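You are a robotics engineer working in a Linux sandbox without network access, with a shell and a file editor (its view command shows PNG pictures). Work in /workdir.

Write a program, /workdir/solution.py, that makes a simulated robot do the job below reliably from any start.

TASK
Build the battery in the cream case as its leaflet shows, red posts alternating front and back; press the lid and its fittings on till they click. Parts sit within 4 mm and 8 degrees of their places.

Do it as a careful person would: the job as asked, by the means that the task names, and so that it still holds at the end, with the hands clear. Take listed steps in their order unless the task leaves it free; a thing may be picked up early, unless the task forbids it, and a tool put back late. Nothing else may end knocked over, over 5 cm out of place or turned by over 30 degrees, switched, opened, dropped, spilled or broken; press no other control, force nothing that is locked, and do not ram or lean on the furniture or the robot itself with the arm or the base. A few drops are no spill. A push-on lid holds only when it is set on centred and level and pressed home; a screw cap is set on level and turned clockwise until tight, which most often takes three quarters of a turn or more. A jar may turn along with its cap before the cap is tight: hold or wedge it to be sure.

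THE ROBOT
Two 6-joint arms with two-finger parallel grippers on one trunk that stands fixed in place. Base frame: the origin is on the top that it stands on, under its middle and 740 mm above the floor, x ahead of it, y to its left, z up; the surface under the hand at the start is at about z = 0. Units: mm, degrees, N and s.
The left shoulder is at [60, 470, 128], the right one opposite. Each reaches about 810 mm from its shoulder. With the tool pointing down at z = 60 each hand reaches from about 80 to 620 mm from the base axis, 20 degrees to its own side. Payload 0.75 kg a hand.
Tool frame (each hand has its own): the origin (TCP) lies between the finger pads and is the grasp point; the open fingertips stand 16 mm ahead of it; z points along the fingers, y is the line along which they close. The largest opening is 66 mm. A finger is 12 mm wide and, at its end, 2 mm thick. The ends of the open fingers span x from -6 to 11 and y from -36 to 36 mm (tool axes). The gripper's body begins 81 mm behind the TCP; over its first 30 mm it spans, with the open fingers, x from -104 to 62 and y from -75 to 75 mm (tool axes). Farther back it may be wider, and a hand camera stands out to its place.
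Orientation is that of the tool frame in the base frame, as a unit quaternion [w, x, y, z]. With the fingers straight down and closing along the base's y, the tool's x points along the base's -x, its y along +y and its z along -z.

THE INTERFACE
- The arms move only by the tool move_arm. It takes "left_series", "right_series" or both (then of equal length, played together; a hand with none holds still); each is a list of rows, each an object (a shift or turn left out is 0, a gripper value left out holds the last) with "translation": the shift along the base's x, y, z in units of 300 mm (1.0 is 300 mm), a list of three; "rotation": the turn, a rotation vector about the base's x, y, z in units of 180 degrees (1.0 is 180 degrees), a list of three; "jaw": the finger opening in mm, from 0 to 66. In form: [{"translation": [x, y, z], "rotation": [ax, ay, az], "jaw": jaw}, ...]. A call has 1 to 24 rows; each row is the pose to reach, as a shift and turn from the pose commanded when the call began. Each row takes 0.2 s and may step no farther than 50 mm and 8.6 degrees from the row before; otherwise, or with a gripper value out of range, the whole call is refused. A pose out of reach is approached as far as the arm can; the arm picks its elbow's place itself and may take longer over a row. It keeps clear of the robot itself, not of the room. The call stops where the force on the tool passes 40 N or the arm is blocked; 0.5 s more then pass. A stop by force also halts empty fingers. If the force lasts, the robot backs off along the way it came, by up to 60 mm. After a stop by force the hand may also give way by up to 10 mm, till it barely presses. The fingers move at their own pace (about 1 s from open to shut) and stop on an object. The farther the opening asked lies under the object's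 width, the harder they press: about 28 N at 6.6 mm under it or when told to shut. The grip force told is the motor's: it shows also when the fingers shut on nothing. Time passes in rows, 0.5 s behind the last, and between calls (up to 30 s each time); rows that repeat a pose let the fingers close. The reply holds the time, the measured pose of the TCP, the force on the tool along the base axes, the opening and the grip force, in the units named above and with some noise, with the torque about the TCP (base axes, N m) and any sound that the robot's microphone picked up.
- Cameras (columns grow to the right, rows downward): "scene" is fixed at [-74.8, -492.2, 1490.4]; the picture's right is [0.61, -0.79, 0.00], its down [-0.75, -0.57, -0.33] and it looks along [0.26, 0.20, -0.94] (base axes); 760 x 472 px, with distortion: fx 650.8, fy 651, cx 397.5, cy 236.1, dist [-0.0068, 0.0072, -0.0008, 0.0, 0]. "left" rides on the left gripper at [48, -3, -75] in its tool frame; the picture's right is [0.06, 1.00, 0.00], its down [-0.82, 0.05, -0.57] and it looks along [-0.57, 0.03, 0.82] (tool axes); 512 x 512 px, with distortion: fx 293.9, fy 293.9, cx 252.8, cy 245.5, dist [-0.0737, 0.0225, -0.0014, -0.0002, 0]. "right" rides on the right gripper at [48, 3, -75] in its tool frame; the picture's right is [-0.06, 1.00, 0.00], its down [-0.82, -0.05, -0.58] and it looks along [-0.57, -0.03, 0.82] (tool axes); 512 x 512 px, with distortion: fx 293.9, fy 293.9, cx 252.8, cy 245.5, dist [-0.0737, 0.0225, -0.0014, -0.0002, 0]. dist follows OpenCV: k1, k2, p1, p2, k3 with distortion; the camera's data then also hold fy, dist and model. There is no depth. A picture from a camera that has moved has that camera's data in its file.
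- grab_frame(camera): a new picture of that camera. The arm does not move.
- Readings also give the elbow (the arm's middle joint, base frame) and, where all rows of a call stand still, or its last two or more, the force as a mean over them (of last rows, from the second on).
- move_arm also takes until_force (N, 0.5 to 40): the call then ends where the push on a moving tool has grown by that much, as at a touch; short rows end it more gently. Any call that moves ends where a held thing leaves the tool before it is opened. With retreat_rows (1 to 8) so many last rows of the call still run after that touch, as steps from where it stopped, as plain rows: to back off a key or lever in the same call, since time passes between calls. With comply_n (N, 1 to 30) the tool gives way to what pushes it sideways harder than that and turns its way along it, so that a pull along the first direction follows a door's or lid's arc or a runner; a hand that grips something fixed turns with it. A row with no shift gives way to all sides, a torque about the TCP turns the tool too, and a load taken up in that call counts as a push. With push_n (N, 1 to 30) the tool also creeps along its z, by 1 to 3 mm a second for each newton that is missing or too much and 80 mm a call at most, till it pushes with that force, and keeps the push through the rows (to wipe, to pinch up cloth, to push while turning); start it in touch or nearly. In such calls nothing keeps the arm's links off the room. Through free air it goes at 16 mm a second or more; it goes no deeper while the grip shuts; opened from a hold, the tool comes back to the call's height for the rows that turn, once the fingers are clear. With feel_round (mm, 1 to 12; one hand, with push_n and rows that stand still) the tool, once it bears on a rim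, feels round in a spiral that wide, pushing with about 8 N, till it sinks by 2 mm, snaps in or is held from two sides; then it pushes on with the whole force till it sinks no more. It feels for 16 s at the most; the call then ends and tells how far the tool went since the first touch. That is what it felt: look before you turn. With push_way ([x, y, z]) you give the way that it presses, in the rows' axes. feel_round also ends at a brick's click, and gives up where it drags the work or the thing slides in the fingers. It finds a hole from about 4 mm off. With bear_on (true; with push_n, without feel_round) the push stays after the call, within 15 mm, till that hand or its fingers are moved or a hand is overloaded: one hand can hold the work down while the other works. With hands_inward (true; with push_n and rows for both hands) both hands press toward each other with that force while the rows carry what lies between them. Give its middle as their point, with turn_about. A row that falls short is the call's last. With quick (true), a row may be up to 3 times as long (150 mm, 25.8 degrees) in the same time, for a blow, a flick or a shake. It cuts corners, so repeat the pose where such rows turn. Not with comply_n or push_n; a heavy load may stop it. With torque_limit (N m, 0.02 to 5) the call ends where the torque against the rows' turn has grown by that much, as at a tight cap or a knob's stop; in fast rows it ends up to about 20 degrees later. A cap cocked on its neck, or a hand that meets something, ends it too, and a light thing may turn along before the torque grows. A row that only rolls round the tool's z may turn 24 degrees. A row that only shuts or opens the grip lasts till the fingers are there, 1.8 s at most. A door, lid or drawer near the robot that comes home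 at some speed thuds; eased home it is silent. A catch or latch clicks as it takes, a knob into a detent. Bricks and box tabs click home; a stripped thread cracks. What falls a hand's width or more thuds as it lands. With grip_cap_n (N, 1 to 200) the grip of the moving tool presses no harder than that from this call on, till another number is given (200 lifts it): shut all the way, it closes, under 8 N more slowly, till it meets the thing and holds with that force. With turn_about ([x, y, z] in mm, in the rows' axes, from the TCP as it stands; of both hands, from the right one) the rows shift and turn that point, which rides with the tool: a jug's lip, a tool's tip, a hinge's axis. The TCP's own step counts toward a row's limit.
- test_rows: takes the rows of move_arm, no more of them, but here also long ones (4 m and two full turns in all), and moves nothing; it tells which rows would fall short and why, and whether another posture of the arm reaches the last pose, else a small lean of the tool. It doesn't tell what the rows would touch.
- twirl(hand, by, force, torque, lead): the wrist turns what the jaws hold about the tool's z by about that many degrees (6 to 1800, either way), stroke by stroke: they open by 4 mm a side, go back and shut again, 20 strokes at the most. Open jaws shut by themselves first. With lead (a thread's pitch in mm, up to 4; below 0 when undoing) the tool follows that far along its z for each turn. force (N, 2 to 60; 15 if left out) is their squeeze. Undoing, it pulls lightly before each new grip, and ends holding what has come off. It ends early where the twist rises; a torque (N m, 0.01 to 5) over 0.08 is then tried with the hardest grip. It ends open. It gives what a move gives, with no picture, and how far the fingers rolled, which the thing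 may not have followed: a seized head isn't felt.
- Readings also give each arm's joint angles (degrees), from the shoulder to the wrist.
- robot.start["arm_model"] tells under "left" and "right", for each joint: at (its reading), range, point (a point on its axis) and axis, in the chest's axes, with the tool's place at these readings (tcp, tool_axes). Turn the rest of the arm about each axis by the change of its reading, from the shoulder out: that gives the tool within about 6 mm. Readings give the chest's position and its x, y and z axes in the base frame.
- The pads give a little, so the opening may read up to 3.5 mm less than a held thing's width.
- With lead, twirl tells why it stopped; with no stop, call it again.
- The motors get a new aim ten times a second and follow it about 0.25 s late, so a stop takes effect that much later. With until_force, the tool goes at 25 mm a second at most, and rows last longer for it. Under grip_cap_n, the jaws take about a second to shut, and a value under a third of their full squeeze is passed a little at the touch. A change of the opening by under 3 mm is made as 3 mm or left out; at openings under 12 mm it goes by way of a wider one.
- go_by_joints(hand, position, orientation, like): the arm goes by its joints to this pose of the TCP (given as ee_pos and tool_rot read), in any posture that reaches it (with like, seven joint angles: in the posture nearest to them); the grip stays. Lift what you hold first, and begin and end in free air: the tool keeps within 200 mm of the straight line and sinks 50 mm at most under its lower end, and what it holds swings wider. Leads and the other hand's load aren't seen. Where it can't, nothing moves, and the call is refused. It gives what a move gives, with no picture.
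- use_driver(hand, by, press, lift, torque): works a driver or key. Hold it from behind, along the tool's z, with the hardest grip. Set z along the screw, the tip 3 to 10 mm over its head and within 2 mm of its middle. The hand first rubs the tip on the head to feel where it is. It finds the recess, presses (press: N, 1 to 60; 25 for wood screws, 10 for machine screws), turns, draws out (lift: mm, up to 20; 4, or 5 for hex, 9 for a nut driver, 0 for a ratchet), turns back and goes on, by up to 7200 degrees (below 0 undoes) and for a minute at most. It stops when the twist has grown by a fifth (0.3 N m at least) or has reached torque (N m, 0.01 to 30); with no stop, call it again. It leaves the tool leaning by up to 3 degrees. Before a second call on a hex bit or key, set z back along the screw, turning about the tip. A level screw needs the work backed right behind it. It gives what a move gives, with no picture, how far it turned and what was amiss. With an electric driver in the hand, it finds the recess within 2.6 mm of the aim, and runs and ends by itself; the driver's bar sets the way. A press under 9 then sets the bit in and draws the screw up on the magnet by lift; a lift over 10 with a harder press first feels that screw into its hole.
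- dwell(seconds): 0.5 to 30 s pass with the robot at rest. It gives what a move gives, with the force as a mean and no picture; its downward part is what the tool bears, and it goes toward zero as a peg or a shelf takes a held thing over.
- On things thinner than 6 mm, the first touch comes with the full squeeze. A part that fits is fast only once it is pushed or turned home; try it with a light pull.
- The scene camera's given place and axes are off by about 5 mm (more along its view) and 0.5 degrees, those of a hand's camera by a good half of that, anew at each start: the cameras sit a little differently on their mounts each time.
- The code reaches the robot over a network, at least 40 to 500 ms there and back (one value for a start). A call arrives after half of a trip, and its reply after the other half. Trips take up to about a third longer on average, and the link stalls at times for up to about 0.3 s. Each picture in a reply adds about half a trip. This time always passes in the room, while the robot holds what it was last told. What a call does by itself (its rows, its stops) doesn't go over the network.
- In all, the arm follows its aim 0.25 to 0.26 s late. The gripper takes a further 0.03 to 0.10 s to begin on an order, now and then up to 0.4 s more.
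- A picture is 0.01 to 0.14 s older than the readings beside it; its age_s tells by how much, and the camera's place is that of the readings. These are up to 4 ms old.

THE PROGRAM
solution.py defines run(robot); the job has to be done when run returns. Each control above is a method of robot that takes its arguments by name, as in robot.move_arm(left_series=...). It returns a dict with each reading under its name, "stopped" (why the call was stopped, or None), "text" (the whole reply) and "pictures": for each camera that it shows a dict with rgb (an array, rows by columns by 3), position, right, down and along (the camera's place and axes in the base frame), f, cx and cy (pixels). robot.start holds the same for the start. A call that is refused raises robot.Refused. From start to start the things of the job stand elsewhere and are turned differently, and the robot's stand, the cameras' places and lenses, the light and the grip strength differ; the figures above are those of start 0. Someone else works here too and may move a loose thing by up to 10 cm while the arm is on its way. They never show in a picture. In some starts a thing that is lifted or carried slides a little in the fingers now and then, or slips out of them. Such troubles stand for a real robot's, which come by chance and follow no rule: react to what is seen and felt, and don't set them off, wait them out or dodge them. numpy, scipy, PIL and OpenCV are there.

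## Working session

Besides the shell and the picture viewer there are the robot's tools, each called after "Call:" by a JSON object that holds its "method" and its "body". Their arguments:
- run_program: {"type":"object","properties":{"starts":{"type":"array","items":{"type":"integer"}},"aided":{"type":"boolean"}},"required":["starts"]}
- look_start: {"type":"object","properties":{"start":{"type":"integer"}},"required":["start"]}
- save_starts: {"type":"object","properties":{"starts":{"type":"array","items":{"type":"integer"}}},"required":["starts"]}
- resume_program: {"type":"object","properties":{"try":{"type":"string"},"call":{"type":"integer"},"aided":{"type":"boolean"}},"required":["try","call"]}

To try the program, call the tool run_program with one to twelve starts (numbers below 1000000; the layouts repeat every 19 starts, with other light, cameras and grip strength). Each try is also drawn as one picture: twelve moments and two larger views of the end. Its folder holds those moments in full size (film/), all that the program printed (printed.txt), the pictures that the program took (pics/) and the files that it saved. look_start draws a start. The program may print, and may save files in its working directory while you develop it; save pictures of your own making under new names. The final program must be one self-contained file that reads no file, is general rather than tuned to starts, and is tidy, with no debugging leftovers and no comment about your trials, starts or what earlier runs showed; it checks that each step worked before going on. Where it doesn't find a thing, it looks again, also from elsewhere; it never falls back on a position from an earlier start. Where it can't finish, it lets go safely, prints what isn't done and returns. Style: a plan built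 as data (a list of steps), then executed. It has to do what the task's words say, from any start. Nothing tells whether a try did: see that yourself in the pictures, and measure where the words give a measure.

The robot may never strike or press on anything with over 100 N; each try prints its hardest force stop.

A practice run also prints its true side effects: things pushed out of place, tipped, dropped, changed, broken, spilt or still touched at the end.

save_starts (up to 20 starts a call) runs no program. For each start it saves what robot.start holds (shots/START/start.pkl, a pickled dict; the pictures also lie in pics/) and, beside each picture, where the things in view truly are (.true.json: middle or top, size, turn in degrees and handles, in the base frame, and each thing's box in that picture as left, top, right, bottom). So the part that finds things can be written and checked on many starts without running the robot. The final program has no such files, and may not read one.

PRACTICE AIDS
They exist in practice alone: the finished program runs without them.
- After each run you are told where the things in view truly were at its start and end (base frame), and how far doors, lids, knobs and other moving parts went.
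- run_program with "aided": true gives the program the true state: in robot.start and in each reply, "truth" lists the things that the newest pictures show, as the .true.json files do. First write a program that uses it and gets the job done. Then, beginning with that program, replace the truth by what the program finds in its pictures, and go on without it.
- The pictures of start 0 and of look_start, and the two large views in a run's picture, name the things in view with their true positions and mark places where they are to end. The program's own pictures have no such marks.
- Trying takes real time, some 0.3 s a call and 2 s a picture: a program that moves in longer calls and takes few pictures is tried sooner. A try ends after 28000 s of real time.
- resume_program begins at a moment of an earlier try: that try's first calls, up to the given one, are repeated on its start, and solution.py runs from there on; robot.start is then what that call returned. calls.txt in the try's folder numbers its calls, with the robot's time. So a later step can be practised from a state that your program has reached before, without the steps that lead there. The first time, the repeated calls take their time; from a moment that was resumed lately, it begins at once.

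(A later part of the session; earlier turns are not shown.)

```bash
cd /workdir/dev; cat parts/p7*
```

```text
# ---------------------------------------------------------------- picking and seating

HOME = {'left': pose(pointing(-20), (300, 400, 300)), 'right': pose(pointing(15), (330, -400, 270))}


class Slipped(Trouble):
    """The held part has left the fingers."""


class Plan:
    """A grip for a part: by which arm, the tool's pose in the part's frame, and what speaks against it.
    A fallen pack is taken by another hold at first, and turns between the pads from that."""

    def __init__(self, arm, grip, hold, cost):
        self.arm, self.grip, self.hold, self.first, self.cost = arm, grip, hold, hold, cost

    @property
    def rights(self):
        return self.first is not self.hold

    def arcs(self, T):
        """The joint angles by which the pack that lies at T is tipped up on its foot, and those that swing it upright."""
        first, last = self.first @ pose(p=PADS), self.hold @ pose(p=PADS)
        tools = [tipped(T, np.interp(share, (0, 1), (tilt_of(T), 20)), -2 * share) @ between(first, last, share) @ pose(p=-PADS)
                 for share in np.linspace(0, 1, 15)[1:]]
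        return [self.arm.model.joints(tool) for tool in tools], self.arm.straight(tools[-1], tipped(T) @ self.hold, 9)


class Hands:
    """Moves parts about without touching anything else."""

    def __init__(self, bench):
        self.bench = bench
        self.held = self.plan = self.origin = self.in_hand = None
        self.held_width = self.held_score = self.patience = 0

    @property
    def faults(self):
        """What may cut a step short: a trouble, a refused call, or a fit that cannot be reckoned."""
        return Trouble, self.bench.right.robot.Refused, ValueError

    def load_of(self, arm):
        return (self.held.kind, self.in_hand) if self.held and self.plan.arm is arm else ()

    def moving_points(self, width, kind=None, in_hand=None):
        points = hand_points(width)
        if kind is not None:
            load = apply(in_hand, KINDS[kind].points)
            points = np.vstack([points, np.c_[load, np.full(len(load), 4)]])
        return points

    def least_room(self, arm, path, points, obstacles):
        return min(min(room(points, arm.model.tool(q), obstacles).min(), arm.elbow_room(q)) for q in path)

    def is_free(self, arm, path, points, obstacles):
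        return self.least_room(arm, path, points, obstacles) > 0

    def travel_height(self, kind=None, in_hand=None):
        return self.bench.ceiling(self.held) + (16 if kind is None else max(np.linalg.norm(in_hand[:3, 3]) - 25 * (kind == 'pack'), 16))

    def raised(self, arm, T, height):
        """The pose lifted to a height and, where that is out of reach or near a wall, shifted into the arm's easy range."""
        up = shifted(T, z=max(height - T[2, 3], 0))
        outward = (up[:3, 3] - SHOULDER[arm.hand]) * (1, 1, 0)
        radius = np.linalg.norm(outward)
        for far in range(0, 210, 15):
            for turn in (180, 0, 50, -50, 130, -130, 90, -90)[:1 + 7 * bool(far)]:
                goal = shifted(up, *rz(np.radians(turn)) @ outward * far / radius)
                if np.hypot(*(goal[:3, 3] - SHOULDER[arm.hand])[:2]) > 205:
                    q = arm.model.joints(goal)
                    if q[2] > np.radians(57) and arm.elbow_room(q) > 8 and room(OPEN_HAND, goal, self.bench.fixtures).min() > 6:
                        return goal
        return up

    def travel(self, arm, T, jaw=None):
        """Goes through free air to T: directly, by a higher way, by way of the arm's home, or rolling the wrist first or last."""
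        other = self.bench.other(arm)
        if apart(other.tool, HOME[other.hand])[0] > 40:
            self.park(other)
        load = self.load_of(arm)
        points, obstacles = self.moving_points(max(arm.width, jaw or 0), *load), self.bench.obstacles(self.held)
        goal, home = arm.model.joints(T), arm.model.joints(HOME[arm.hand])
        high = [arm.model.joints(self.raised(arm, A, max(arm.tool[2, 3], T[2, 3]) + 50)) for A in (arm.tool, T)]
        middle = [np.r_[(arm.q[0] + goal[0]) / 2, home[1:5], q[5]] for q in (arm.q, goal)]
        by_home, best = [np.r_[home[:5], q[5]] for q in (arm.q, goal)], None
        rolled = [np.r_[high[0][:5], goal[5]]], [np.r_[high[1][:5], arm.q[5]]], [np.r_[3 * home[0], high[1][1:]]]
        for stops in ([], high, middle, by_home, *([high[0], *way, high[1]] for way in (middle, by_home, *rolled))):
            stops = [arm.q, *stops, goal]
            path = [q for a, b in zip(stops, stops[1:]) for q in arm.split(a, b)]
            least = self.least_room(arm, path, points, obstacles)
            if best is None or least > best[0]:
                best = least, path
            if least > min(5, self.least_room(arm, [arm.q, goal], points, obstacles) - 1):
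                break
        arrived = best[0] > -4 and arm.follow(best[1], jaw)
        if load:
            self.check_held()
        if not arrived:
            note('  travel', best[0], arm.reply['text'][-300:])
            raise Trouble('no free way for the %s arm' % arm.hand)

    def rise(self, arm, straight=35):
        """Lifts the hand, and what it holds, straight up and then out of the way. An outstretched arm with a load
        turns its shoulder before its elbow, since their friction together would be taken for a push."""
        load = self.load_of(arm)
        height = self.travel_height(*load)
        clear = min(arm.tool[2, 3] + straight, height)
        for _ in range(5):
            if arm.tool[2, 3] < height - 15:
                gap = max(clear - arm.tool[2, 3], 0)
                plumb = shifted(arm.tool, z=gap)
                up = plumb if load and abs(plumb[2, 1]) < .15 and from_trunk(plumb) > 24 else backed(arm.tool, gap)
                lift, away = arm.straight(arm.tool, up, 15), arm.straight(up, self.raised(arm, up, height))
                if lift[-1][2] < np.radians(36 + 17 * arm.load):
                    away = [np.r_[away[-1][0], away[-1][1] - .01, lift[-1][2], away[-1][3:]], away[-1]]
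                arm.follow(lift + away)
            if load:
                self.check_held()
        if arm.tool[2, 3] < height - 30:
            raise Trouble('the %s hand is stuck' % arm.hand)
        if arm.adrift:
            before = arm.tool #dev
            arm.anchor(forward(arm.hand, arm.aim))
            note('  anchor jump', tw(inv(before) @ arm.tool), arm.reply['time'])

    def park(self, arm):
        self.rise(arm)
        points = self.moving_points(arm.width)
        goal = arm.model.joints(HOME[arm.hand])
        path = arm.split(arm.q, goal)
        if not self.is_free(arm, path, points, self.bench.obstacles()):
            path = arm.split(arm.q, np.r_[goal[:5], arm.q[5]])
            path += arm.split(path[-1], goal)
        arm.follow(path)

    def stance(self, arm, T, width, obstacles):
        """What speaks against having the tool at T: a strained posture or little room."""
        cost = strain(arm, T)
        if np.isfinite(cost):
            points = hand_points(width)
            left = room(points, T, obstacles)
            cost += np.inf if min(left.min(), from_trunk(T)) < 0 else (1 - left[points[:, 2] < -5].min() / 12).clip(0) ** 2 * 2
            cost += max(17 - from_trunk(T), 0) / 5
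        return cost + strain(arm, shifted(T, z=35)) / 3 if np.isfinite(cost) else cost

    def way_in(self, arm, T, height, gap=35):
        up = backed(T, gap)
        top = self.raised(arm, up, height)
        return top, arm.straight(top, up, 25), arm.straight(up, T, 12)

    def grips(self, arm, part, grips, rest=UPRIGHT):
        """All grips that this arm could take of a part where it lies so as to set it down resting thus, the best first."""
        obstacles, plans = self.bench.obstacles(part), []
        for grip in grips:
            for hold, cost in (item for item in grip.holds if min(tilt_of(rest @ item[0]), tilt_of(part.T @ item[0])) > 125):
                cost += self.stance(arm, part.T @ hold, grip.opening + 2, obstacles)
                cost += sum(np.allclose(hold, tried) for tried in part.tried) ** 2 / 2
                if np.isfinite(cost):
                    plans.append(Plan(arm, grip, hold, cost + .1 * abs(arm.model.joints(part.T @ hold)[5] - arm.q[5])))
        return sorted(plans, key=lambda plan: plan.cost)

    def can_go(self, arm, T, width, kind, in_hand, obstacles, gap=35):
        """Whether the way down to T and back is free, with and without the part."""
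        top, upper, lower = self.way_in(arm, T, self.travel_height(kind, in_hand), gap)
        return (np.isfinite(strain(arm, top))
                and self.is_free(arm, lower, hand_points(width), obstacles)
                and self.is_free(arm, [arm.model.joints(top)] + upper, self.moving_points(width, kind, in_hand), obstacles)
                and (from_trunk(T) > 28 or arm.allows(arm.split(arm.q, upper[0]) + upper + lower)))

    def seatings(self, arm, part, in_hand, width, step):
        """The turns in which a held part could go to its seat, the best first. With a pack, the fingertips dip into its cell."""
        base, dip, found = self.bench.base(step), 14 if part.kind == 'pack' else 1.2, []
        obstacles = [(shape, shifted(T, z=-dip * (shape is base.shape)), span) for shape, T, span in self.bench.obstacles(part)]
        for turn in KINDS[part.kind].turns:
            seat = step.seat @ place(yaw=turn)
            T = base.T @ seat @ inv(in_hand)
            cost = self.stance(arm, T, min(width + 7, 62), obstacles) + strain(arm, shifted(T, z=step.depth + 10)) / 3
            if np.isfinite(cost):
                under_camera = apply(inv(base.T) @ T, (65, 0, 0))
                found.append((cost + max(abs(under_camera[0]) - 70, 0) / 25 + max(abs(under_camera[1]) - 40, 0) / 50, seat))
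        return sorted(found, key=lambda item: item[0])

    def plan_for_seat(self, part, step):
        """The best grip by which the right arm can both lift the part and seat it."""
        arm, options = self.bench.right, []
        for plan in self.grips(arm, part, KINDS[part.kind].grips)[:12]:
            for cost, seat in self.seatings(arm, part, inv(plan.hold), plan.grip.width, step)[:1]:
                options.append((plan.cost + cost, plan, seat))
        for _, plan, seat in sorted(options, key=lambda item: item[0]):
            if self.can_go(arm, part.T @ plan.hold, plan.grip.opening, part.kind, inv(plan.hold), self.bench.obstacles(part)):
                return plan
        return None

    def see_held(self, arm, view, mm=.7, degrees=.8, margin=.06):
        """Finds the held part between the fingers anew; it may have slid or turned there. A new pose has to
        fit the picture better than the known one by the margin. A small part's turn is judged only where no
        margin is needed, before a plain background; elsewhere a round part is taken to slide only up or down."""
        self.check_held()
        shape, guess, plumb = self.held.shape, arm.tool @ self.in_hand, KINDS[self.held.kind].round and margin
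        pads = inv(self.in_hand) @ pose(ry(np.arctan2(-arm.tool[2, 0], -arm.tool[2, 2])), PADS)
        others, turns = self.bench.neighbours(guess, [view], self.held), arm.load or not margin
        known = refine([view], shape, guess, spread(.03, .03), others, widths=(1,))
        fit = refine([view], shape, guess, carried(spread((.15 if plumb else mm, mm, mm), degrees if turns else .2), pads), others)
        good = max(.5, self.held_score - .12)
        for pitch in (0, -14, 14, -28, 28) if self.held.kind == 'pack' else (0,):
            if fit.score < good:
                start = guess @ pads @ pose(ry(np.radians(pitch))) @ inv(pads)
                doubt = carried(spread((.15 if plumb else 4, 1, 5), (2, 7, 2) if turns else .2), pads)
                wider = locate([view], shape, start, doubt, others, good + .05)
                fit = wider if wider.score > fit.score + .08 else fit
        if fit.score > max(.3, known.score + margin):
            note('  held %.2f -> %.2f' % (known.score, fit.score), tw(inv(arm.tool) @ fit.T @ inv(self.in_hand)))
            self.in_hand, self.held_score = inv(arm.tool) @ fit.T, fit.score
        self.held.T = arm.tool @ self.in_hand
        return fit

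    def landings(self, arm, part, in_hand, width, rest):
        """Poses on bare mat, within the reach of this arm and the right one, in which the part could be set down."""
        kind, obstacles = KINDS[part.kind], self.bench.obstacles(part)
        radius = np.hypot(*apply(rest, kind.points)[:, :2].T).max()
        ring = np.array([(r * np.cos(a), r * np.sin(a), 8, 14) for r in np.linspace(0, radius, 5) for a in np.arange(0, 6.2, .3)])
        spots = self.bench.spots[(self.bench.spots[:, 2] > radius + 5) & (self.bench.spots[:, 1] < self.bench.tape), :2]
        awkward = np.max([abs(np.hypot(*(spots - SHOULDER[hand][:2]).T) - 350) for hand in (arm.hand, 'right')], 0)
        awkward += .15 * np.hypot(*(spots - part.T[:2, 3]).T)
        chosen, found, parts = [], [], [other.solid for other in self.bench.known(part) + [self.bench.case]]
        for spot in spots[np.argsort(awkward)]:
            if len(chosen) < 24 and all(np.hypot(*(spot - other)) > 30 for other in chosen) and room(ring, place(*spot), parts).min() > 0:
                chosen.append(spot)
                poses = [place(*spot, 0, yaw) @ rest for yaw in range(0, 360, 30)]
                costs = [self.stance(arm, T @ inv(in_hand), width, obstacles) for T in poses]
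                found += [(costs[i], poses[i]) for i in np.argsort(costs)[:1 if kind.round and rest is UPRIGHT else 12]]
        return sorted((item for item in found if np.isfinite(item[0])), key=lambda item: item[0])

    def rightings(self, arm, part):
        """The ways to take a fallen pack by its straps from above and tip it upright."""
        lies, obstacles, found = part.T, self.bench.obstacles(part), []
        part.T = upright = tipped(lies)
        plans, part.T = self.grips(arm, part, KINDS['pack'].grips), lies
        for plan in plans:
            turns = [(upright @ plan.hold)[:3, :3] @ ry(np.radians(lean)) for lean in range(-40, 41, 10)]
            tools = [pose(R, apply(lies, (0, 0, 85)) - R @ PADS) for R in turns]
            costs = [self.stance(arm, T, 68, obstacles) + (180 - tilt_of(T)) ** 2 / 400 + max(112 - tilt_of(inv(lies) @ T), 0) ** 2 / 50
                     if tilt_of(inv(lies) @ T) > 88 else np.inf for T in tools]
            T = tools[np.argmin(costs)]
            plan.first, plan.cost = inv(lies) @ T, plan.cost + min(costs)
            if (np.isfinite(plan.cost) and self.can_go(arm, T, 66, None, None, obstacles)
                    and self.can_go(arm, upright @ plan.hold, 66, 'pack', inv(plan.hold), obstacles)
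                    and all(self.is_free(arm, arc[1:], hand_points(60), obstacles) for arc in plan.arcs(lies))):
                found.append(plan)
        return found

    def takings(self, part, rest=UPRIGHT):
        """All ways in which either arm could take a part, the best first."""
< truncated lines 256-280 >
    def plan_turning(self, part, step):
        """A relay of a small fallen part to a place and a rest from which it can be stood up; if need be, it is
        first moved as it lies."""
        kind, origin = KINDS[part.kind], part.T
        for (moved, turned), turn in itertools.product(((0, 1), (1, 0), (1, 1)), kind.turns if kind.small and tilt_of(origin) > 45 else ()):
            part.T = origin @ place(yaw=turn)
            relay = self.plan_relay(part, step, rests=[shifted(part.T, *-part.middle[:2])] * moved + kind.falls[:turned] + [UPRIGHT])
            if relay:
                return relay
        part.T = origin
        return None

    def slides(self, part):
        """The rows of poses by which a fallen pack could slide freely to a bare place, the shortest first."""
        origin, others, body = part.T, self.bench.obstacles(part)[1:], KINDS['pack'].body(4)
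        flat = place(yaw=yaw_of(tipped(origin))) @ lying(ry, -90 * np.sign(origin[2, 0]), 13.5, 52)
        middle, least = part.middle, room(body, origin, others).clip(None, 0) - 1
        moves = itertools.product((0, 35, 65, 100, 140, 185), range(0, 360, 30), (0, -35, 35, -70, 70))
        for far, way, turn in sorted((move for move in moves if move[0] or not move[1]), key=lambda move: move[0] + abs(move[2]))[1:]:
            goal = place(*(middle + rz(np.radians(way)) @ (far, 0, 0))[:2], 0, turn) @ flat
            poses = [between(origin, goal, share) for share in np.linspace(0, 1, (far + abs(turn)) // 10 + 1)[1:]]
            swept = np.vstack([apply(T, body[:, :3]) for T in (poses[::-3] if middle[2] < 16 else poses[-1:])])
            swept = swept[part.shape.distance(apply(inv(origin), swept)) > 12]
            if all((room(body, T, others) > least).all() for T in poses[::-1]) and self.bench.is_bare(swept):
                yield poses

    def plan_tow(self, part, step):
        """A grip at its posts by which a fallen pack is slid to where it can be stood up, or at least nearer."""
        origin, others, options = part.T, self.bench.obstacles(part), []
        plans = [plan for arm in (self.bench.right, self.bench.left) for plan in self.grips(arm, part, TOWING * bool(part.on_face), origin)[:10]
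                 if self.can_go(arm, origin @ plan.hold, plan.grip.opening, None, None, others)]
        for poses in self.slides(part) if plans else ():
            part.T = poses[-1]
            gain = np.subtract(*(np.linalg.norm(apply(T, (0, 0, 52)) - SHOULDER['right']) for T in (origin, part.T)))
            after, part.T = [plan.cost for plan in self.takings(part)] + [50 - gain / 10] * bool(gain > 60), origin
            costs = [plan.cost + self.stance(plan.arm, poses[-1] @ plan.hold, plan.grip.opening, others) for plan in plans if after]
            for cost, plan in sorted(zip(costs, plans), key=lambda item: item[0])[:3]:
                path, width = [plan.arm.model.joints(T @ plan.hold) for T in poses], plan.grip.opening
                if (np.isfinite(cost) and self.is_free(plan.arm, path, hand_points(width), others)
                        and self.can_go(plan.arm, poses[-1] @ plan.hold, width, None, None, others)):
                    cramped = -room(KINDS['pack'].body(14), poses[-1], others[1:]).min().clip(None, 0)
                    options.append((cost + after[0] + (len(poses) + cramped) / 4, plan, poses))
                    break
            if sum(option[0] < 25 for option in options) == 6:
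                break
        return functools.partial(self.tow, part, *min(options, key=lambda item: item[0])[1:]) if options else None

    def strokes(self, arm, part, way, far):
        """The pairs of poses between which the shut fingers could slide a part that far, the best first. A link is
        drawn by a corner of the fingertips in its leading hole; other parts are pushed from behind, the lid at its ridge."""
        hand, others, found, by_hole = hand_points(0), self.bench.obstacles(part), [], part.kind == 'link' and tilt_of(part.T) < 20
        hole = apply(part.T, (np.copysign(14, part.T[:3, 0] @ (way + (.1, 0, 0))), 0, 8))
        x, y, z = part.middle
        for yaw, lean, roll in itertools.product(range(0, 360, 15), (-35, -22, 0, 22, 35), range(-30, 31, 15)):
            R = pointing(yaw_of(part.T) + yaw, lean) @ rx(np.radians(roll))
            if by_hole:
                A = pose(R, hole - R @ (TIPS - (3 * np.sign(R[2, 0]), 0, 0)))
            else:
                A = pose(R, (x, y, max(3, (z - 9) * part.on_face, 30 * (part.kind == 'lid')) + abs(R[2, :2]) @ (5.75, 2)) - R @ TIPS)
                while (gap := room(hand, A, [part.solid]).min()) < 2:
                    A = shifted(A, *(gap - 4) * way)
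            B, cost = shifted(A, *way * (far + 5)), self.stance(arm, A, 0, others) + 9 * (by_hole and not lean)
            if np.isfinite(cost):
                found.append((cost + self.stance(arm, B, 0, others) + (abs(lean) + abs(roll)) / 30, A, B))
        return [(A, B) for cost, A, B in sorted(found, key=lambda item: item[0]) if np.isfinite(cost)]

    def plan_push(self, part, step):
        """A stroke of the shut fingers that slides a part out of a corner without setting it rolling."""
        arms, origin, others, options = (self.bench.right, self.bench.left), part.T, self.bench.obstacles(part), []
        body = KINDS[step.kind].body(1.5)
        least = room(body, shifted(origin, z=5), others).clip(None, 0) - .1
        axes = origin[:3, 2 * (KINDS[part.kind].round and tilt_of(origin) > 45):3].T
        for way in (side * np.r_[axis[:2], 0] / np.hypot(*axis[:2]) for axis in axes if abs(axis[2]) < .6 for side in (-1, 1)):
            for far in (30, 45, 60, 85, 110):
                if any((room(body, shifted(origin, *way * mm + (0, 0, 5)), others) < least).any() for mm in range(12, far + 8, 5)):
                    break
                part.T = shifted(origin, *way * far)
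                after = [plan.cost for plan in self.takings(part, part.T if KINDS[part.kind].small else UPRIGHT)]
                after += [20 + plan.cost for arm in arms for plan in self.grips(arm, part, TOWING * bool(part.on_face), part.T)]
                options += [(cost + far / 30, way, far) for cost in after[:1] if part.middle[0] > 20 and part.middle[1] < self.bench.tape]
                part.T = origin
        for (_, way, far), arm in itertools.product(sorted(options, key=lambda item: item[0]), arms):
            for A, B in self.strokes(arm, part, way, far)[:10]:
                if self.is_free(arm, arm.straight(A, B, 10), hand_points(0), others) and all(self.can_go(arm, T, 0, None, None, others) for T in (A, B)):
                    return functools.partial(self.push, arm, part, A, B)
        return None

    def plan_clearing(self, part, step):
        """A relay of the loose neighbour that keeps the fingers from this part."""
        for other in sorted(self.bench.loose(), key=lambda other: np.inf if other.lost else np.linalg.norm(other.middle - part.middle))[1:5]:
            if other is not self.bench.case and not other.lost:
                other.lost = True
                helps = any(planner(part, step) for planner in (self.plan_for_seat, self.plan_relay, self.plan_tow, self.plan_push))
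                other.lost = False
                relay = helps and self.plan_relay(other, None, part)
                if relay:
                    return relay
        return None

    def plan_remedy(self, parts, step):
        """The simplest move after which one of these parts is easier to take."""
        for planner, part in itertools.product((self.plan_relay, self.plan_turning, self.plan_tow, self.plan_push, self.plan_clearing), parts):
            self.patience = 30
            if remedy := planner(part, step):
                return remedy
        return None

    def reach(self, part, plan):
        """Brings the open fingers down round a part, looking on the way where it is."""
        arm, views, seen = plan.arm, [], False
        part.tried.append(plan.hold)
        top, upper, lower = self.way_in(arm, part.T @ plan.first, self.travel_height())
        self.travel(arm, top, plan.grip.opening)
        if not arm.allows(upper + lower):
            part.tried += [plan.hold] * 3
            raise Trouble('the %s arm cannot get down to the %s' % (arm.hand, part.kind))
        for gap, pace in ((39.5, 30), (1.5, 12)):
            views.append(arm.look())
            seen = self.bench.confirm(part, views, 2 if seen else 5)
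            T = part.T @ shifted(plan.first, z=5 * part.on_face)
            if gap < 20:
                arm.settle(backed(T, 20), PADS, 1.6, 3)
            if not arm.line(backed(T, gap), pace) or (arm.tool[2, 3] > T[2, 3] + gap + 6 and arm.reply[arm.hand + '_wrist_force'][2] > 12):
                part.tried.append(plan.hold)
                raise Trouble('something is in the way of the fingers')
        arm.settle(part.T @ plan.first, PADS)
        self.bench.confirm(part, views[1:] * bool(part.on_face) + [arm.look()], 1.5)

    def pick(self, part, plan):
        arm, grip = plan.arm, plan.grip
        self.reach(part, plan)
        self.in_hand = inv(arm.tool) @ part.T
        width = arm.jaws(0, 11 if plan.rights else 200)
        if not .82 * grip.width - 1.5 < width < grip.width + 2.5 + 3 * plan.rights:
            arm.jaws(grip.opening)
            self.bench.lose(part)
            raise Trouble('the fingers shut to %.0f mm on the %s' % (width, part.kind))
        self.held, self.held_width, self.plan, self.origin = part, grip.width, plan, part.T
        for arc in plan.arcs(part.T) if plan.rights else ():
            arm.follow(arc, free=False)
            self.in_hand = inv(plan.hold)
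            self.check_held()
            arm.look(2) #dev
            arm.jaws(0)
        self.in_hand[1, 3], self.held_score, arm.load = inv(plan.hold)[1, 3], 0., KINDS[part.kind].load
        self.rise(arm)
        self.see_held(arm, arm.look(2), 1.2, (2, 2 if arm.load else .8, 2), 0)

    def check_held(self):
        """Checks by the fingers' opening that the part is still held. One that they have caught again by a
        thinner spot is taken to hang from its top."""
        part, arm = self.held, self.plan.arm
        if 'left the tool' in arm.reply['text'] or 3 < arm.width < .6 * self.held_width:
            arm.send([arm.aim] * 6, 0)
        if arm.width < .6 * self.held_width:
            part.T = arm.tool @ self.in_hand
            if arm.width > 3:
                fall = apply(part.T, KINDS[part.kind].points)[:, 2].max() - apply(arm.tool, PADS)[2] - 5
                self.in_hand, self.held_width = inv(arm.tool) @ shifted(part.T, z=-max(fall, 0)), arm.width
                raise Trouble('the %s has slid in the fingers' % part.kind)
            part.lost, self.held, arm.load = True, None, 0.
            raise Slipped('the %s slipped out of the fingers' % part.kind)

    def release(self, arm, width):
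        self.held.T = arm.tool @ self.in_hand
        self.held, arm.load = None, 0.
        arm.jaws(width)
        self.rise(arm)

    def free_landing(self, wanted):
        """The wanted landing or, where the hand has no room there as the part is now held, one a little askew or
        elsewhere; at the worst, one where the part is let go as it hangs."""
        arm, part, kind, width = self.plan.arm, self.held, KINDS[self.held.kind], self.plan.grip.opening
        hanging, slip = pose(pointing() @ self.in_hand[:3, :3]), self.plan.hold @ self.in_hand
        askew = [shifted(T @ slip, z=kind.lowest(T) - kind.lowest(T @ slip)) for T in wanted if apart(slip, UPRIGHT)[1] < 7]
        rests = kind.falls[0] if wanted and tilt_of(wanted[0]) > 45 else UPRIGHT, shifted(hanging, z=-kind.lowest(hanging))
        others = (T for rest in rests for _, T in self.landings(arm, part, shifted(self.in_hand, z=3), width + 2, rest)[:20])
        for landing in itertools.chain(wanted, askew, others):
            T = shifted(landing @ inv(self.in_hand), z=5)
            if np.isfinite(strain(arm, T)) and self.can_go(arm, T, width, part.kind, self.in_hand, self.bench.obstacles(part)):
                note('  landing', not wanted or landing is not wanted[0], tw(landing))
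                return landing
        raise Trouble('there is no room to set the %s down' % part.kind)

    def set_down(self, *wanted):
        arm, part, landing = self.plan.arm, self.held, self.free_landing(wanted)
        for _ in range(3):
            self.travel(arm, self.way_in(arm, landing @ inv(self.in_hand), self.travel_height(part.kind, self.in_hand))[0])
            self.see_held(arm, arm.look(2))
            before, landing = landing, self.free_landing([landing])
            if landing is before:
                break
        if not all(arm.line(backed(landing @ inv(self.in_hand), gap), 25) for gap in (35, 15)):
            raise Trouble('something is in the way of the %s' % part.kind)
        self.see_held(arm, arm.look(2))
        arm.line(shifted(landing @ inv(self.in_hand), z=-1.5), 6, free=False)
        self.release(arm, self.plan.grip.opening)
        self.bench.ground()
        self.bench.confirm(part, [arm.look()], 3)

    def relay(self, part, plan, landing):
        note('  relay', part.kind, tw(part.T), plan.arm.hand, plan.grip.width, round(tilt_of(plan.hold)), tw(landing))
        self.pick(part, plan)
        self.set_down(landing)

    def tow(self, part, plan, poses):
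        arm = plan.arm
        note('  tow', tw(part.T), arm.hand, plan.grip.width, round(tilt_of(plan.hold)), round(tilt_of(part.T @ plan.hold)), tw(poses[-1]))
        self.reach(part, plan)
        arm.jaws(0)
        arm.follow([arm.model.joints(T @ plan.hold) for T in poses], free=False)
        arm.look() #dev
        part.T = arm.tool @ inv(plan.hold)
        arm.jaws(plan.grip.opening)
        self.rise(arm)
        self.bench.confirm(part, [arm.look()], 9)

    def push(self, arm, part, A, B):
        note('  push', part.kind, tw(part.T), A[:3, 3], B[:3, 3], tilt_of(A))
        self.travel(arm, self.way_in(arm, A, self.travel_height())[0], 40)
        before = part.T
        self.bench.confirm(part, [arm.look()], 3)
        A, B = (shifted(T, *(part.T - before)[:2, 3]) for T in (A, B))
        arm.jaws(0)
        for T in (backed(A, 35), shifted(A, z=6)):
            if not arm.line(T, 15):
                raise Trouble('something is in the way of the fingers')
            arm.settle(T, TIPS)
        arm.sink(TIPS, 6)
        arm.look() #dev
        arm.line(B, 6, free=False)
        arm.look() #dev
        self.rise(arm)
        arm.jaws(40)
        part.T = shifted(part.T, *.85 * (B - A)[:2, 3])
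        self.bench.confirm(part, [arm.look()], 9)

    def put_back(self):
        """Sets the held part down where it stood or, if that was no firm stand, on a bare spot."""
        self.rise(self.plan.arm)
        self.set_down(*[self.origin] * bool(tilt_of(self.origin) < 3 and self.origin[2, 3] < 20))
```

```bash
cd /workdir/dev; sed -n 254,282p parts/p7*; cat parts/p3*
```

```text
    def takings(self, part, rest=UPRIGHT):
        """All ways in which either arm could take a part, the best first."""
        kind = KINDS[part.kind]
        plans = [plan for arm in (self.bench.right, self.bench.left)
                 for plan in (self.rightings(arm, part) if part.on_face else self.grips(arm, part, kind.grips + kind.spare_grips, rest))]
        return sorted(plans, key=lambda plan: plan.cost)

    def plan_relay(self, part, step, away_from=None, rests=(UPRIGHT,)):
        """A grip by either arm and a landing, in the first of these rests, where the right arm can take the part
        through the others, and for a step to its seat. Each grip that is followed up costs patience."""
        kind, origin, obstacles, (rest, *later) = KINDS[part.kind], part.T, self.bench.obstacles(part), rests
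        grips, go_on = (kind.spare_grips, functools.partial(self.plan_relay, rests=later)) if later else (kind.grips, self.plan_for_seat)
        for plan in self.takings(part, rest)[:30]:
            def free(T):
                return self.can_go(plan.arm, T @ plan.hold, plan.grip.opening, part.kind, inv(plan.hold), obstacles)
            options = []
            if self.patience > 0 and (plan.rights or free(origin)):
                self.patience -= 1
                for cost, part.T in self.landings(plan.arm, part, inv(plan.hold), plan.grip.opening + 2, rest)[:60]:
                    cost += 0 if away_from is None else 1e3 / np.linalg.norm(part.middle - away_from.middle)
                    options += [(cost + after.cost, part.T) for after in self.grips(self.bench.right, part, grips, *later[:1])[:1]]
            for _, part.T in sorted(options, key=lambda item: item[0])[:8]:
                if free(part.T) and (step is None or go_on(part, step)):
                    landing, part.T = part.T, origin
                    return functools.partial(self.relay, part, plan, landing)
            part.T = origin
        return None

    def plan_turning(self, part, step):


# ---------------------------------------------------------------- moving an arm

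LIGHT = np.array([1, 0, 0, 1, 1, 1], bool)  # the joints that bear little weight
SHAKE = np.radians([.6, -.6, .5, -.5, .4, -.4, .3, -.3, .2, -.2, 0])


class Trouble(Exception):
    """A step did not go as meant."""


class Arm:
    """One arm, moved between true poses. Its aim leads the joints by their sag and their friction."""

    def __init__(self, robot, hand):
        self.robot, self.hand = robot, hand
        self.model = Calibration(hand, robot.start)
        self.trim, self.shaken = np.zeros(6), np.zeros(6, bool)
        self.load, self.squeeze = 0., 200
        self.wall = -575
        self.clicks = 0
        self.note(robot.start)
        self.aim, self.adrift = self.q, True

    def note(self, reply):
        self.reply = reply
        self.q = backward(self.hand, read_pose(reply, self.hand))
        self.width = reply[self.hand + '_width']
        self.listen(reply)

    def listen(self, reply):
        """Counts the catches that were heard to take, less those that let go again."""
        heard = str(reply.get('heard'))
        self.clicks += heard.count('snap') + heard.count('click') - heard.count('pop')

    @property
    def tool(self):
        return self.model.tool(self.q)

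    def elbow_room(self, q):
        """How far the upper arm's corner, which swings out behind the shoulder, keeps from the wall at the right."""
        return SHOULDER[self.hand][1] + (300 * np.sin(q[1]) - 44) * np.sin(q[0]) - 60 * abs(np.cos(q[0])) - self.wall

    def anchor(self, T):
        """Goes to a pose by the robot's own planner, after which the commanded pose is known."""
        turn = Rotation.from_matrix(T[:3, :3]).as_quat()[[3, 0, 1, 2]]
        self.note(self.robot.go_by_joints(hand=self.hand, position=T[:3, 3].tolist(), orientation=turn.tolist()))
        self.aim, self.adrift = backward(self.hand, T), False

    def levers(self, q, point):
        """How a point that rides with the tool shifts, and how the tool turns, with each joint."""
        tool, frames = self.model.chain(q)
        axes = np.array([F[:3, k] for F, k in zip(frames, AXES)])
        return np.c_[np.cross(axes, apply(tool, point) - np.array(frames)[:6, :3, 3]), axes].T

    def play(self, q):
        """Middle and half width of the band in which each joint comes to rest beside its aim."""
        fore = abs(np.sin(q[1] + q[2]))
        shoulder = .1 + (.58 + .34 * self.load) * abs(np.sin(q[1] + .2) + fore)
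        elbow = .1 + (.36 + .4 * self.load) * fore
        roll, pitch = -self.levers(q, (0, 0, 0))[2, 3:5] / HAND_LENGTH * np.add((.45, .2), .72 * self.load)
        return (np.radians([.05, shoulder, elbow, roll - .03, pitch - .08, 0]) + self.trim,
                np.radians([.14, .12 + .55 * shoulder, .15 + .42 * elbow, .17, .22, .25]))

    def rows(self, aims):
        origin = forward(self.hand, self.aim)
        return [{'translation': ((T[:3, 3] - origin[:3, 3]) / 300).tolist(),
                 'rotation': (Rotation.from_matrix(T[:3, :3] @ origin[:3, :3].T).as_rotvec() / np.pi).tolist()}
                for T in (forward(self.hand, aim) for aim in aims)]

    def send(self, aims, jaw=None, **options):
        """One call. False where it was stopped or fell short; after that the aim is only a guess."""
        rows = self.rows(aims)
        if jaw is not None:
            rows = [dict(row, jaw=float(np.clip(jaw, 0, 66))) for row in rows]
        self.note(self.robot.move_arm(**{self.hand + '_series': rows}, **options))
        done = not self.reply['stopped'] and 'out of reach' not in self.reply['text']
        self.aim = aims[-1]
        if not done:
            self.aim, self.adrift = self.q - (0 if 'measured one' in self.reply['text'] else self.play(self.q)[0]), True
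        return done

    def allows(self, path):
        """Whether the robot would follow these joint angles without meeting itself."""
        picks = np.unique(np.linspace(0, len(path) - 1, 24).round().astype(int))
        try:
            reply = self.robot.test_rows(**{self.hand + '_series': self.rows([path[i] for i in picks])})
        except self.robot.Refused:
            return True
        return 'would fall short' not in reply['text']

    def split(self, a, b, mm=36, degrees=7.):
        """Even steps from one set of joint angles to another, none too long for a row. An outstretched arm goes
        slowly, or its friction would be taken for a push."""
        count = 1
        while True:
            path = [a + (b - a) * i / count for i in range(count + 1)]
            poses = [forward(self.hand, q) for q in path]
            worst = np.max([np.divide(apart(A, B), (mm, degrees)) for A, B in zip(poses, poses[1:])])
            pace = np.clip((np.degrees(min(a[2], b[2])) - 30 - 14 * self.load) / 4, 2.5 - self.load, 12)
            worst = max(worst, (np.degrees(abs(b - a)) / (12, pace * (2 - self.load), pace, 12, 12, 12)).max() / count)
            if worst <= 1:
                return path[1:]
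            count = int(count * worst) + 1

    def straight(self, A, B, step=30):
        distance, angle = apart(A, B)
        count = int(max(distance / step, angle / 6)) + 1
        return [self.model.joints(between(A, B, (i + 1) / count)) for i in range(count)]

    def follow(self, path, jaw=None, free=True):
        """Runs through a list of joint angles. In free air it learns how far the joints now sag."""
        start = last = self.q
        way, aims, self.shaken = np.zeros(6), [self.aim], np.zeros(6, bool)
        for q in path:
            moves = abs(q - last) > np.radians(.15)
            way, last = np.where(moves, np.sign(q - last), way), np.where(moves, q, last)
            sag, band = self.play(q)
            aims += self.split(aims[-1], q - sag + way * band, 48, 8.3)
        for first in range(1, len(aims), 21):
            if not self.send(aims[first:first + 21], jaw):
                return False
        if free:
            self.learn(way * ((self.q - start) * way > np.radians(.8)))
        return True

    def learn(self, way):
        if self.adrift:
            return
        sag, band = self.play(self.q)
        lag = self.q - self.aim - sag
        self.trim = self.trim + ~LIGHT * np.where(way != 0, .5 * (lag + way * band), lag - lag.clip(-band, band))

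    def line(self, T, step=30, free=True):
        return self.follow(self.straight(self.tool, T, step), free=free)

    def nudge(self, turn, free=True, shake=False):
        """Turns some joints a little, their play taken up first; the others are left without strain.
        Those to shake swing about their aim, ever less, and so come to rest right on it."""
        sag, band = self.play(self.q)
        way, pull = np.sign(turn), self.aim + sag - self.q
        pull = np.where(way == 0, pull.clip(-.5 * band, .5 * band), way * np.maximum(pull * way, .9 * band))
        aim = self.q - sag + np.where(shake, 0, pull) + turn
        done = self.send(self.split(self.aim, aim, 10) + [aim + swing * shake for swing in SHAKE if np.any(shake)])
        if free and not done:
            raise Trouble('the %s hand has met something' % self.hand)
        if free:
            self.learn(way * (np.arange(6) == 2))

    def sink(self, point, mm):
        """Lowers a point that rides with the tool by the shoulder alone."""
        self.nudge(-np.eye(6)[1] * mm / self.levers(self.q, point)[2, 1], free=False)

    def correct(self, T, point, above=0., within=1., span=30., finely=False):
        """One correction toward a pose, judged at a point that rides with the tool and a span around it. With above,
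        the point is to stay that much higher, where the shoulder alone can lower it. True where none was needed.
        Elbow and forearm make no small turns well, so the wrist makes up for them."""
        self.trim = self.trim + .7 * self.shaken * (self.q - self.aim - self.play(self.q)[0])
        low = self.q.copy()
        for _ in range(3):
            tool, J = self.model.tool(low), self.levers(low, point)
            miss = np.r_[apply(T, point) - apply(tool, point), untwist(T @ inv(tool))[3:]]
            low[1] += miss[2] / J[2, 1]
        if np.linalg.norm(miss[:3]) > 30 or np.linalg.norm(miss[3:]) > .3:
            raise Trouble('the %s hand is far from where it should be' % self.hand)
        turn, shake = np.zeros(6), LIGHT & finely & (not self.shaken.any())
        if np.linalg.norm(miss * (1, 1, 0, 0, 0, span)) > within or np.degrees(np.linalg.norm(miss[3:5])) > 1.5 or shake.any():
            used = abs(np.linalg.solve(J, miss)) >= np.radians([0, 0, .8 * np.cos(low[3]) ** 2, .5, 0, 0])
            weights = np.array([1, 1, 1, 10, 10, 100])
            turn[used] = np.linalg.lstsq(weights[:, None] * J[:, used], weights * miss, rcond=None)[0]
            matters = abs(turn) * np.linalg.norm(J.T * (1, 1, 1, 40, 40, span), axis=1) > .4 * within
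            shake |= LIGHT & finely & matters
            turn[LIGHT & ~matters & ~shake] = 0
        turn[1] += low[1] - self.q[1] + above / J[2, 1]
        if abs(turn[1] * J[2, 1]) < .8 + min(.25 * above, 2):
            turn[1] = 0
        if turn.any():
            self.shaken = shake if shake.any() else self.shaken & (turn == 0)
            self.nudge(turn, shake=shake)
        return not turn.any()

    def settle(self, T, point=(0, 0, 0), within=1.2, rounds=4):
        return any(self.correct(T, point, 0, within) for _ in range(rounds))

    def press(self, point):
        """Pushes straight down ever harder, each joint by its share so that the tool does not tilt, till
        something clicks; then eases off."""
        aim, felt, clicks = self.q - self.play(self.q)[0], 0, self.clicks
        for force in (12, 19, 25, 29, 32, 35):
            aim = aim - SOFTNESS * self.levers(self.q, point)[2] / 1000 * np.clip(force - felt, 0, 12)
            tool = self.tool #dev
            done = self.send(self.split(self.aim, aim, 8) + [aim])
            felt = self.reply[self.hand + '_wrist_force'][2]
            note('   press', force, self.reply[self.hand + '_wrist_force'], tw(inv(tool) @ self.tool), self.clicks)
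            if self.clicks > clicks or not done:
                break
        self.send(self.split(self.aim, .4 * self.aim + .6 * (self.q - self.play(self.q)[0])))

    def jaws(self, width, force=200):
        self.send([self.aim] * 2, width, **({} if force == self.squeeze else {'grip_cap_n': force}))
        self.squeeze = force
        return self.width

    def look(self, margin=4):
        """A new picture of this arm's camera, with the fingers masked."""
        reply = self.robot.grab_frame(camera=self.hand)
        picture = reply['pictures'][self.hand]
        self.listen(reply)
        self.q = backward(self.hand, camera_pose(picture) @ inv(self.model.mount))
        view = View(picture, self.tool @ self.model.eye)
        view.mask_fingers(self.model.eye, self.width, margin)
        view.q, view.hand = self.q, self.hand
        return view
```

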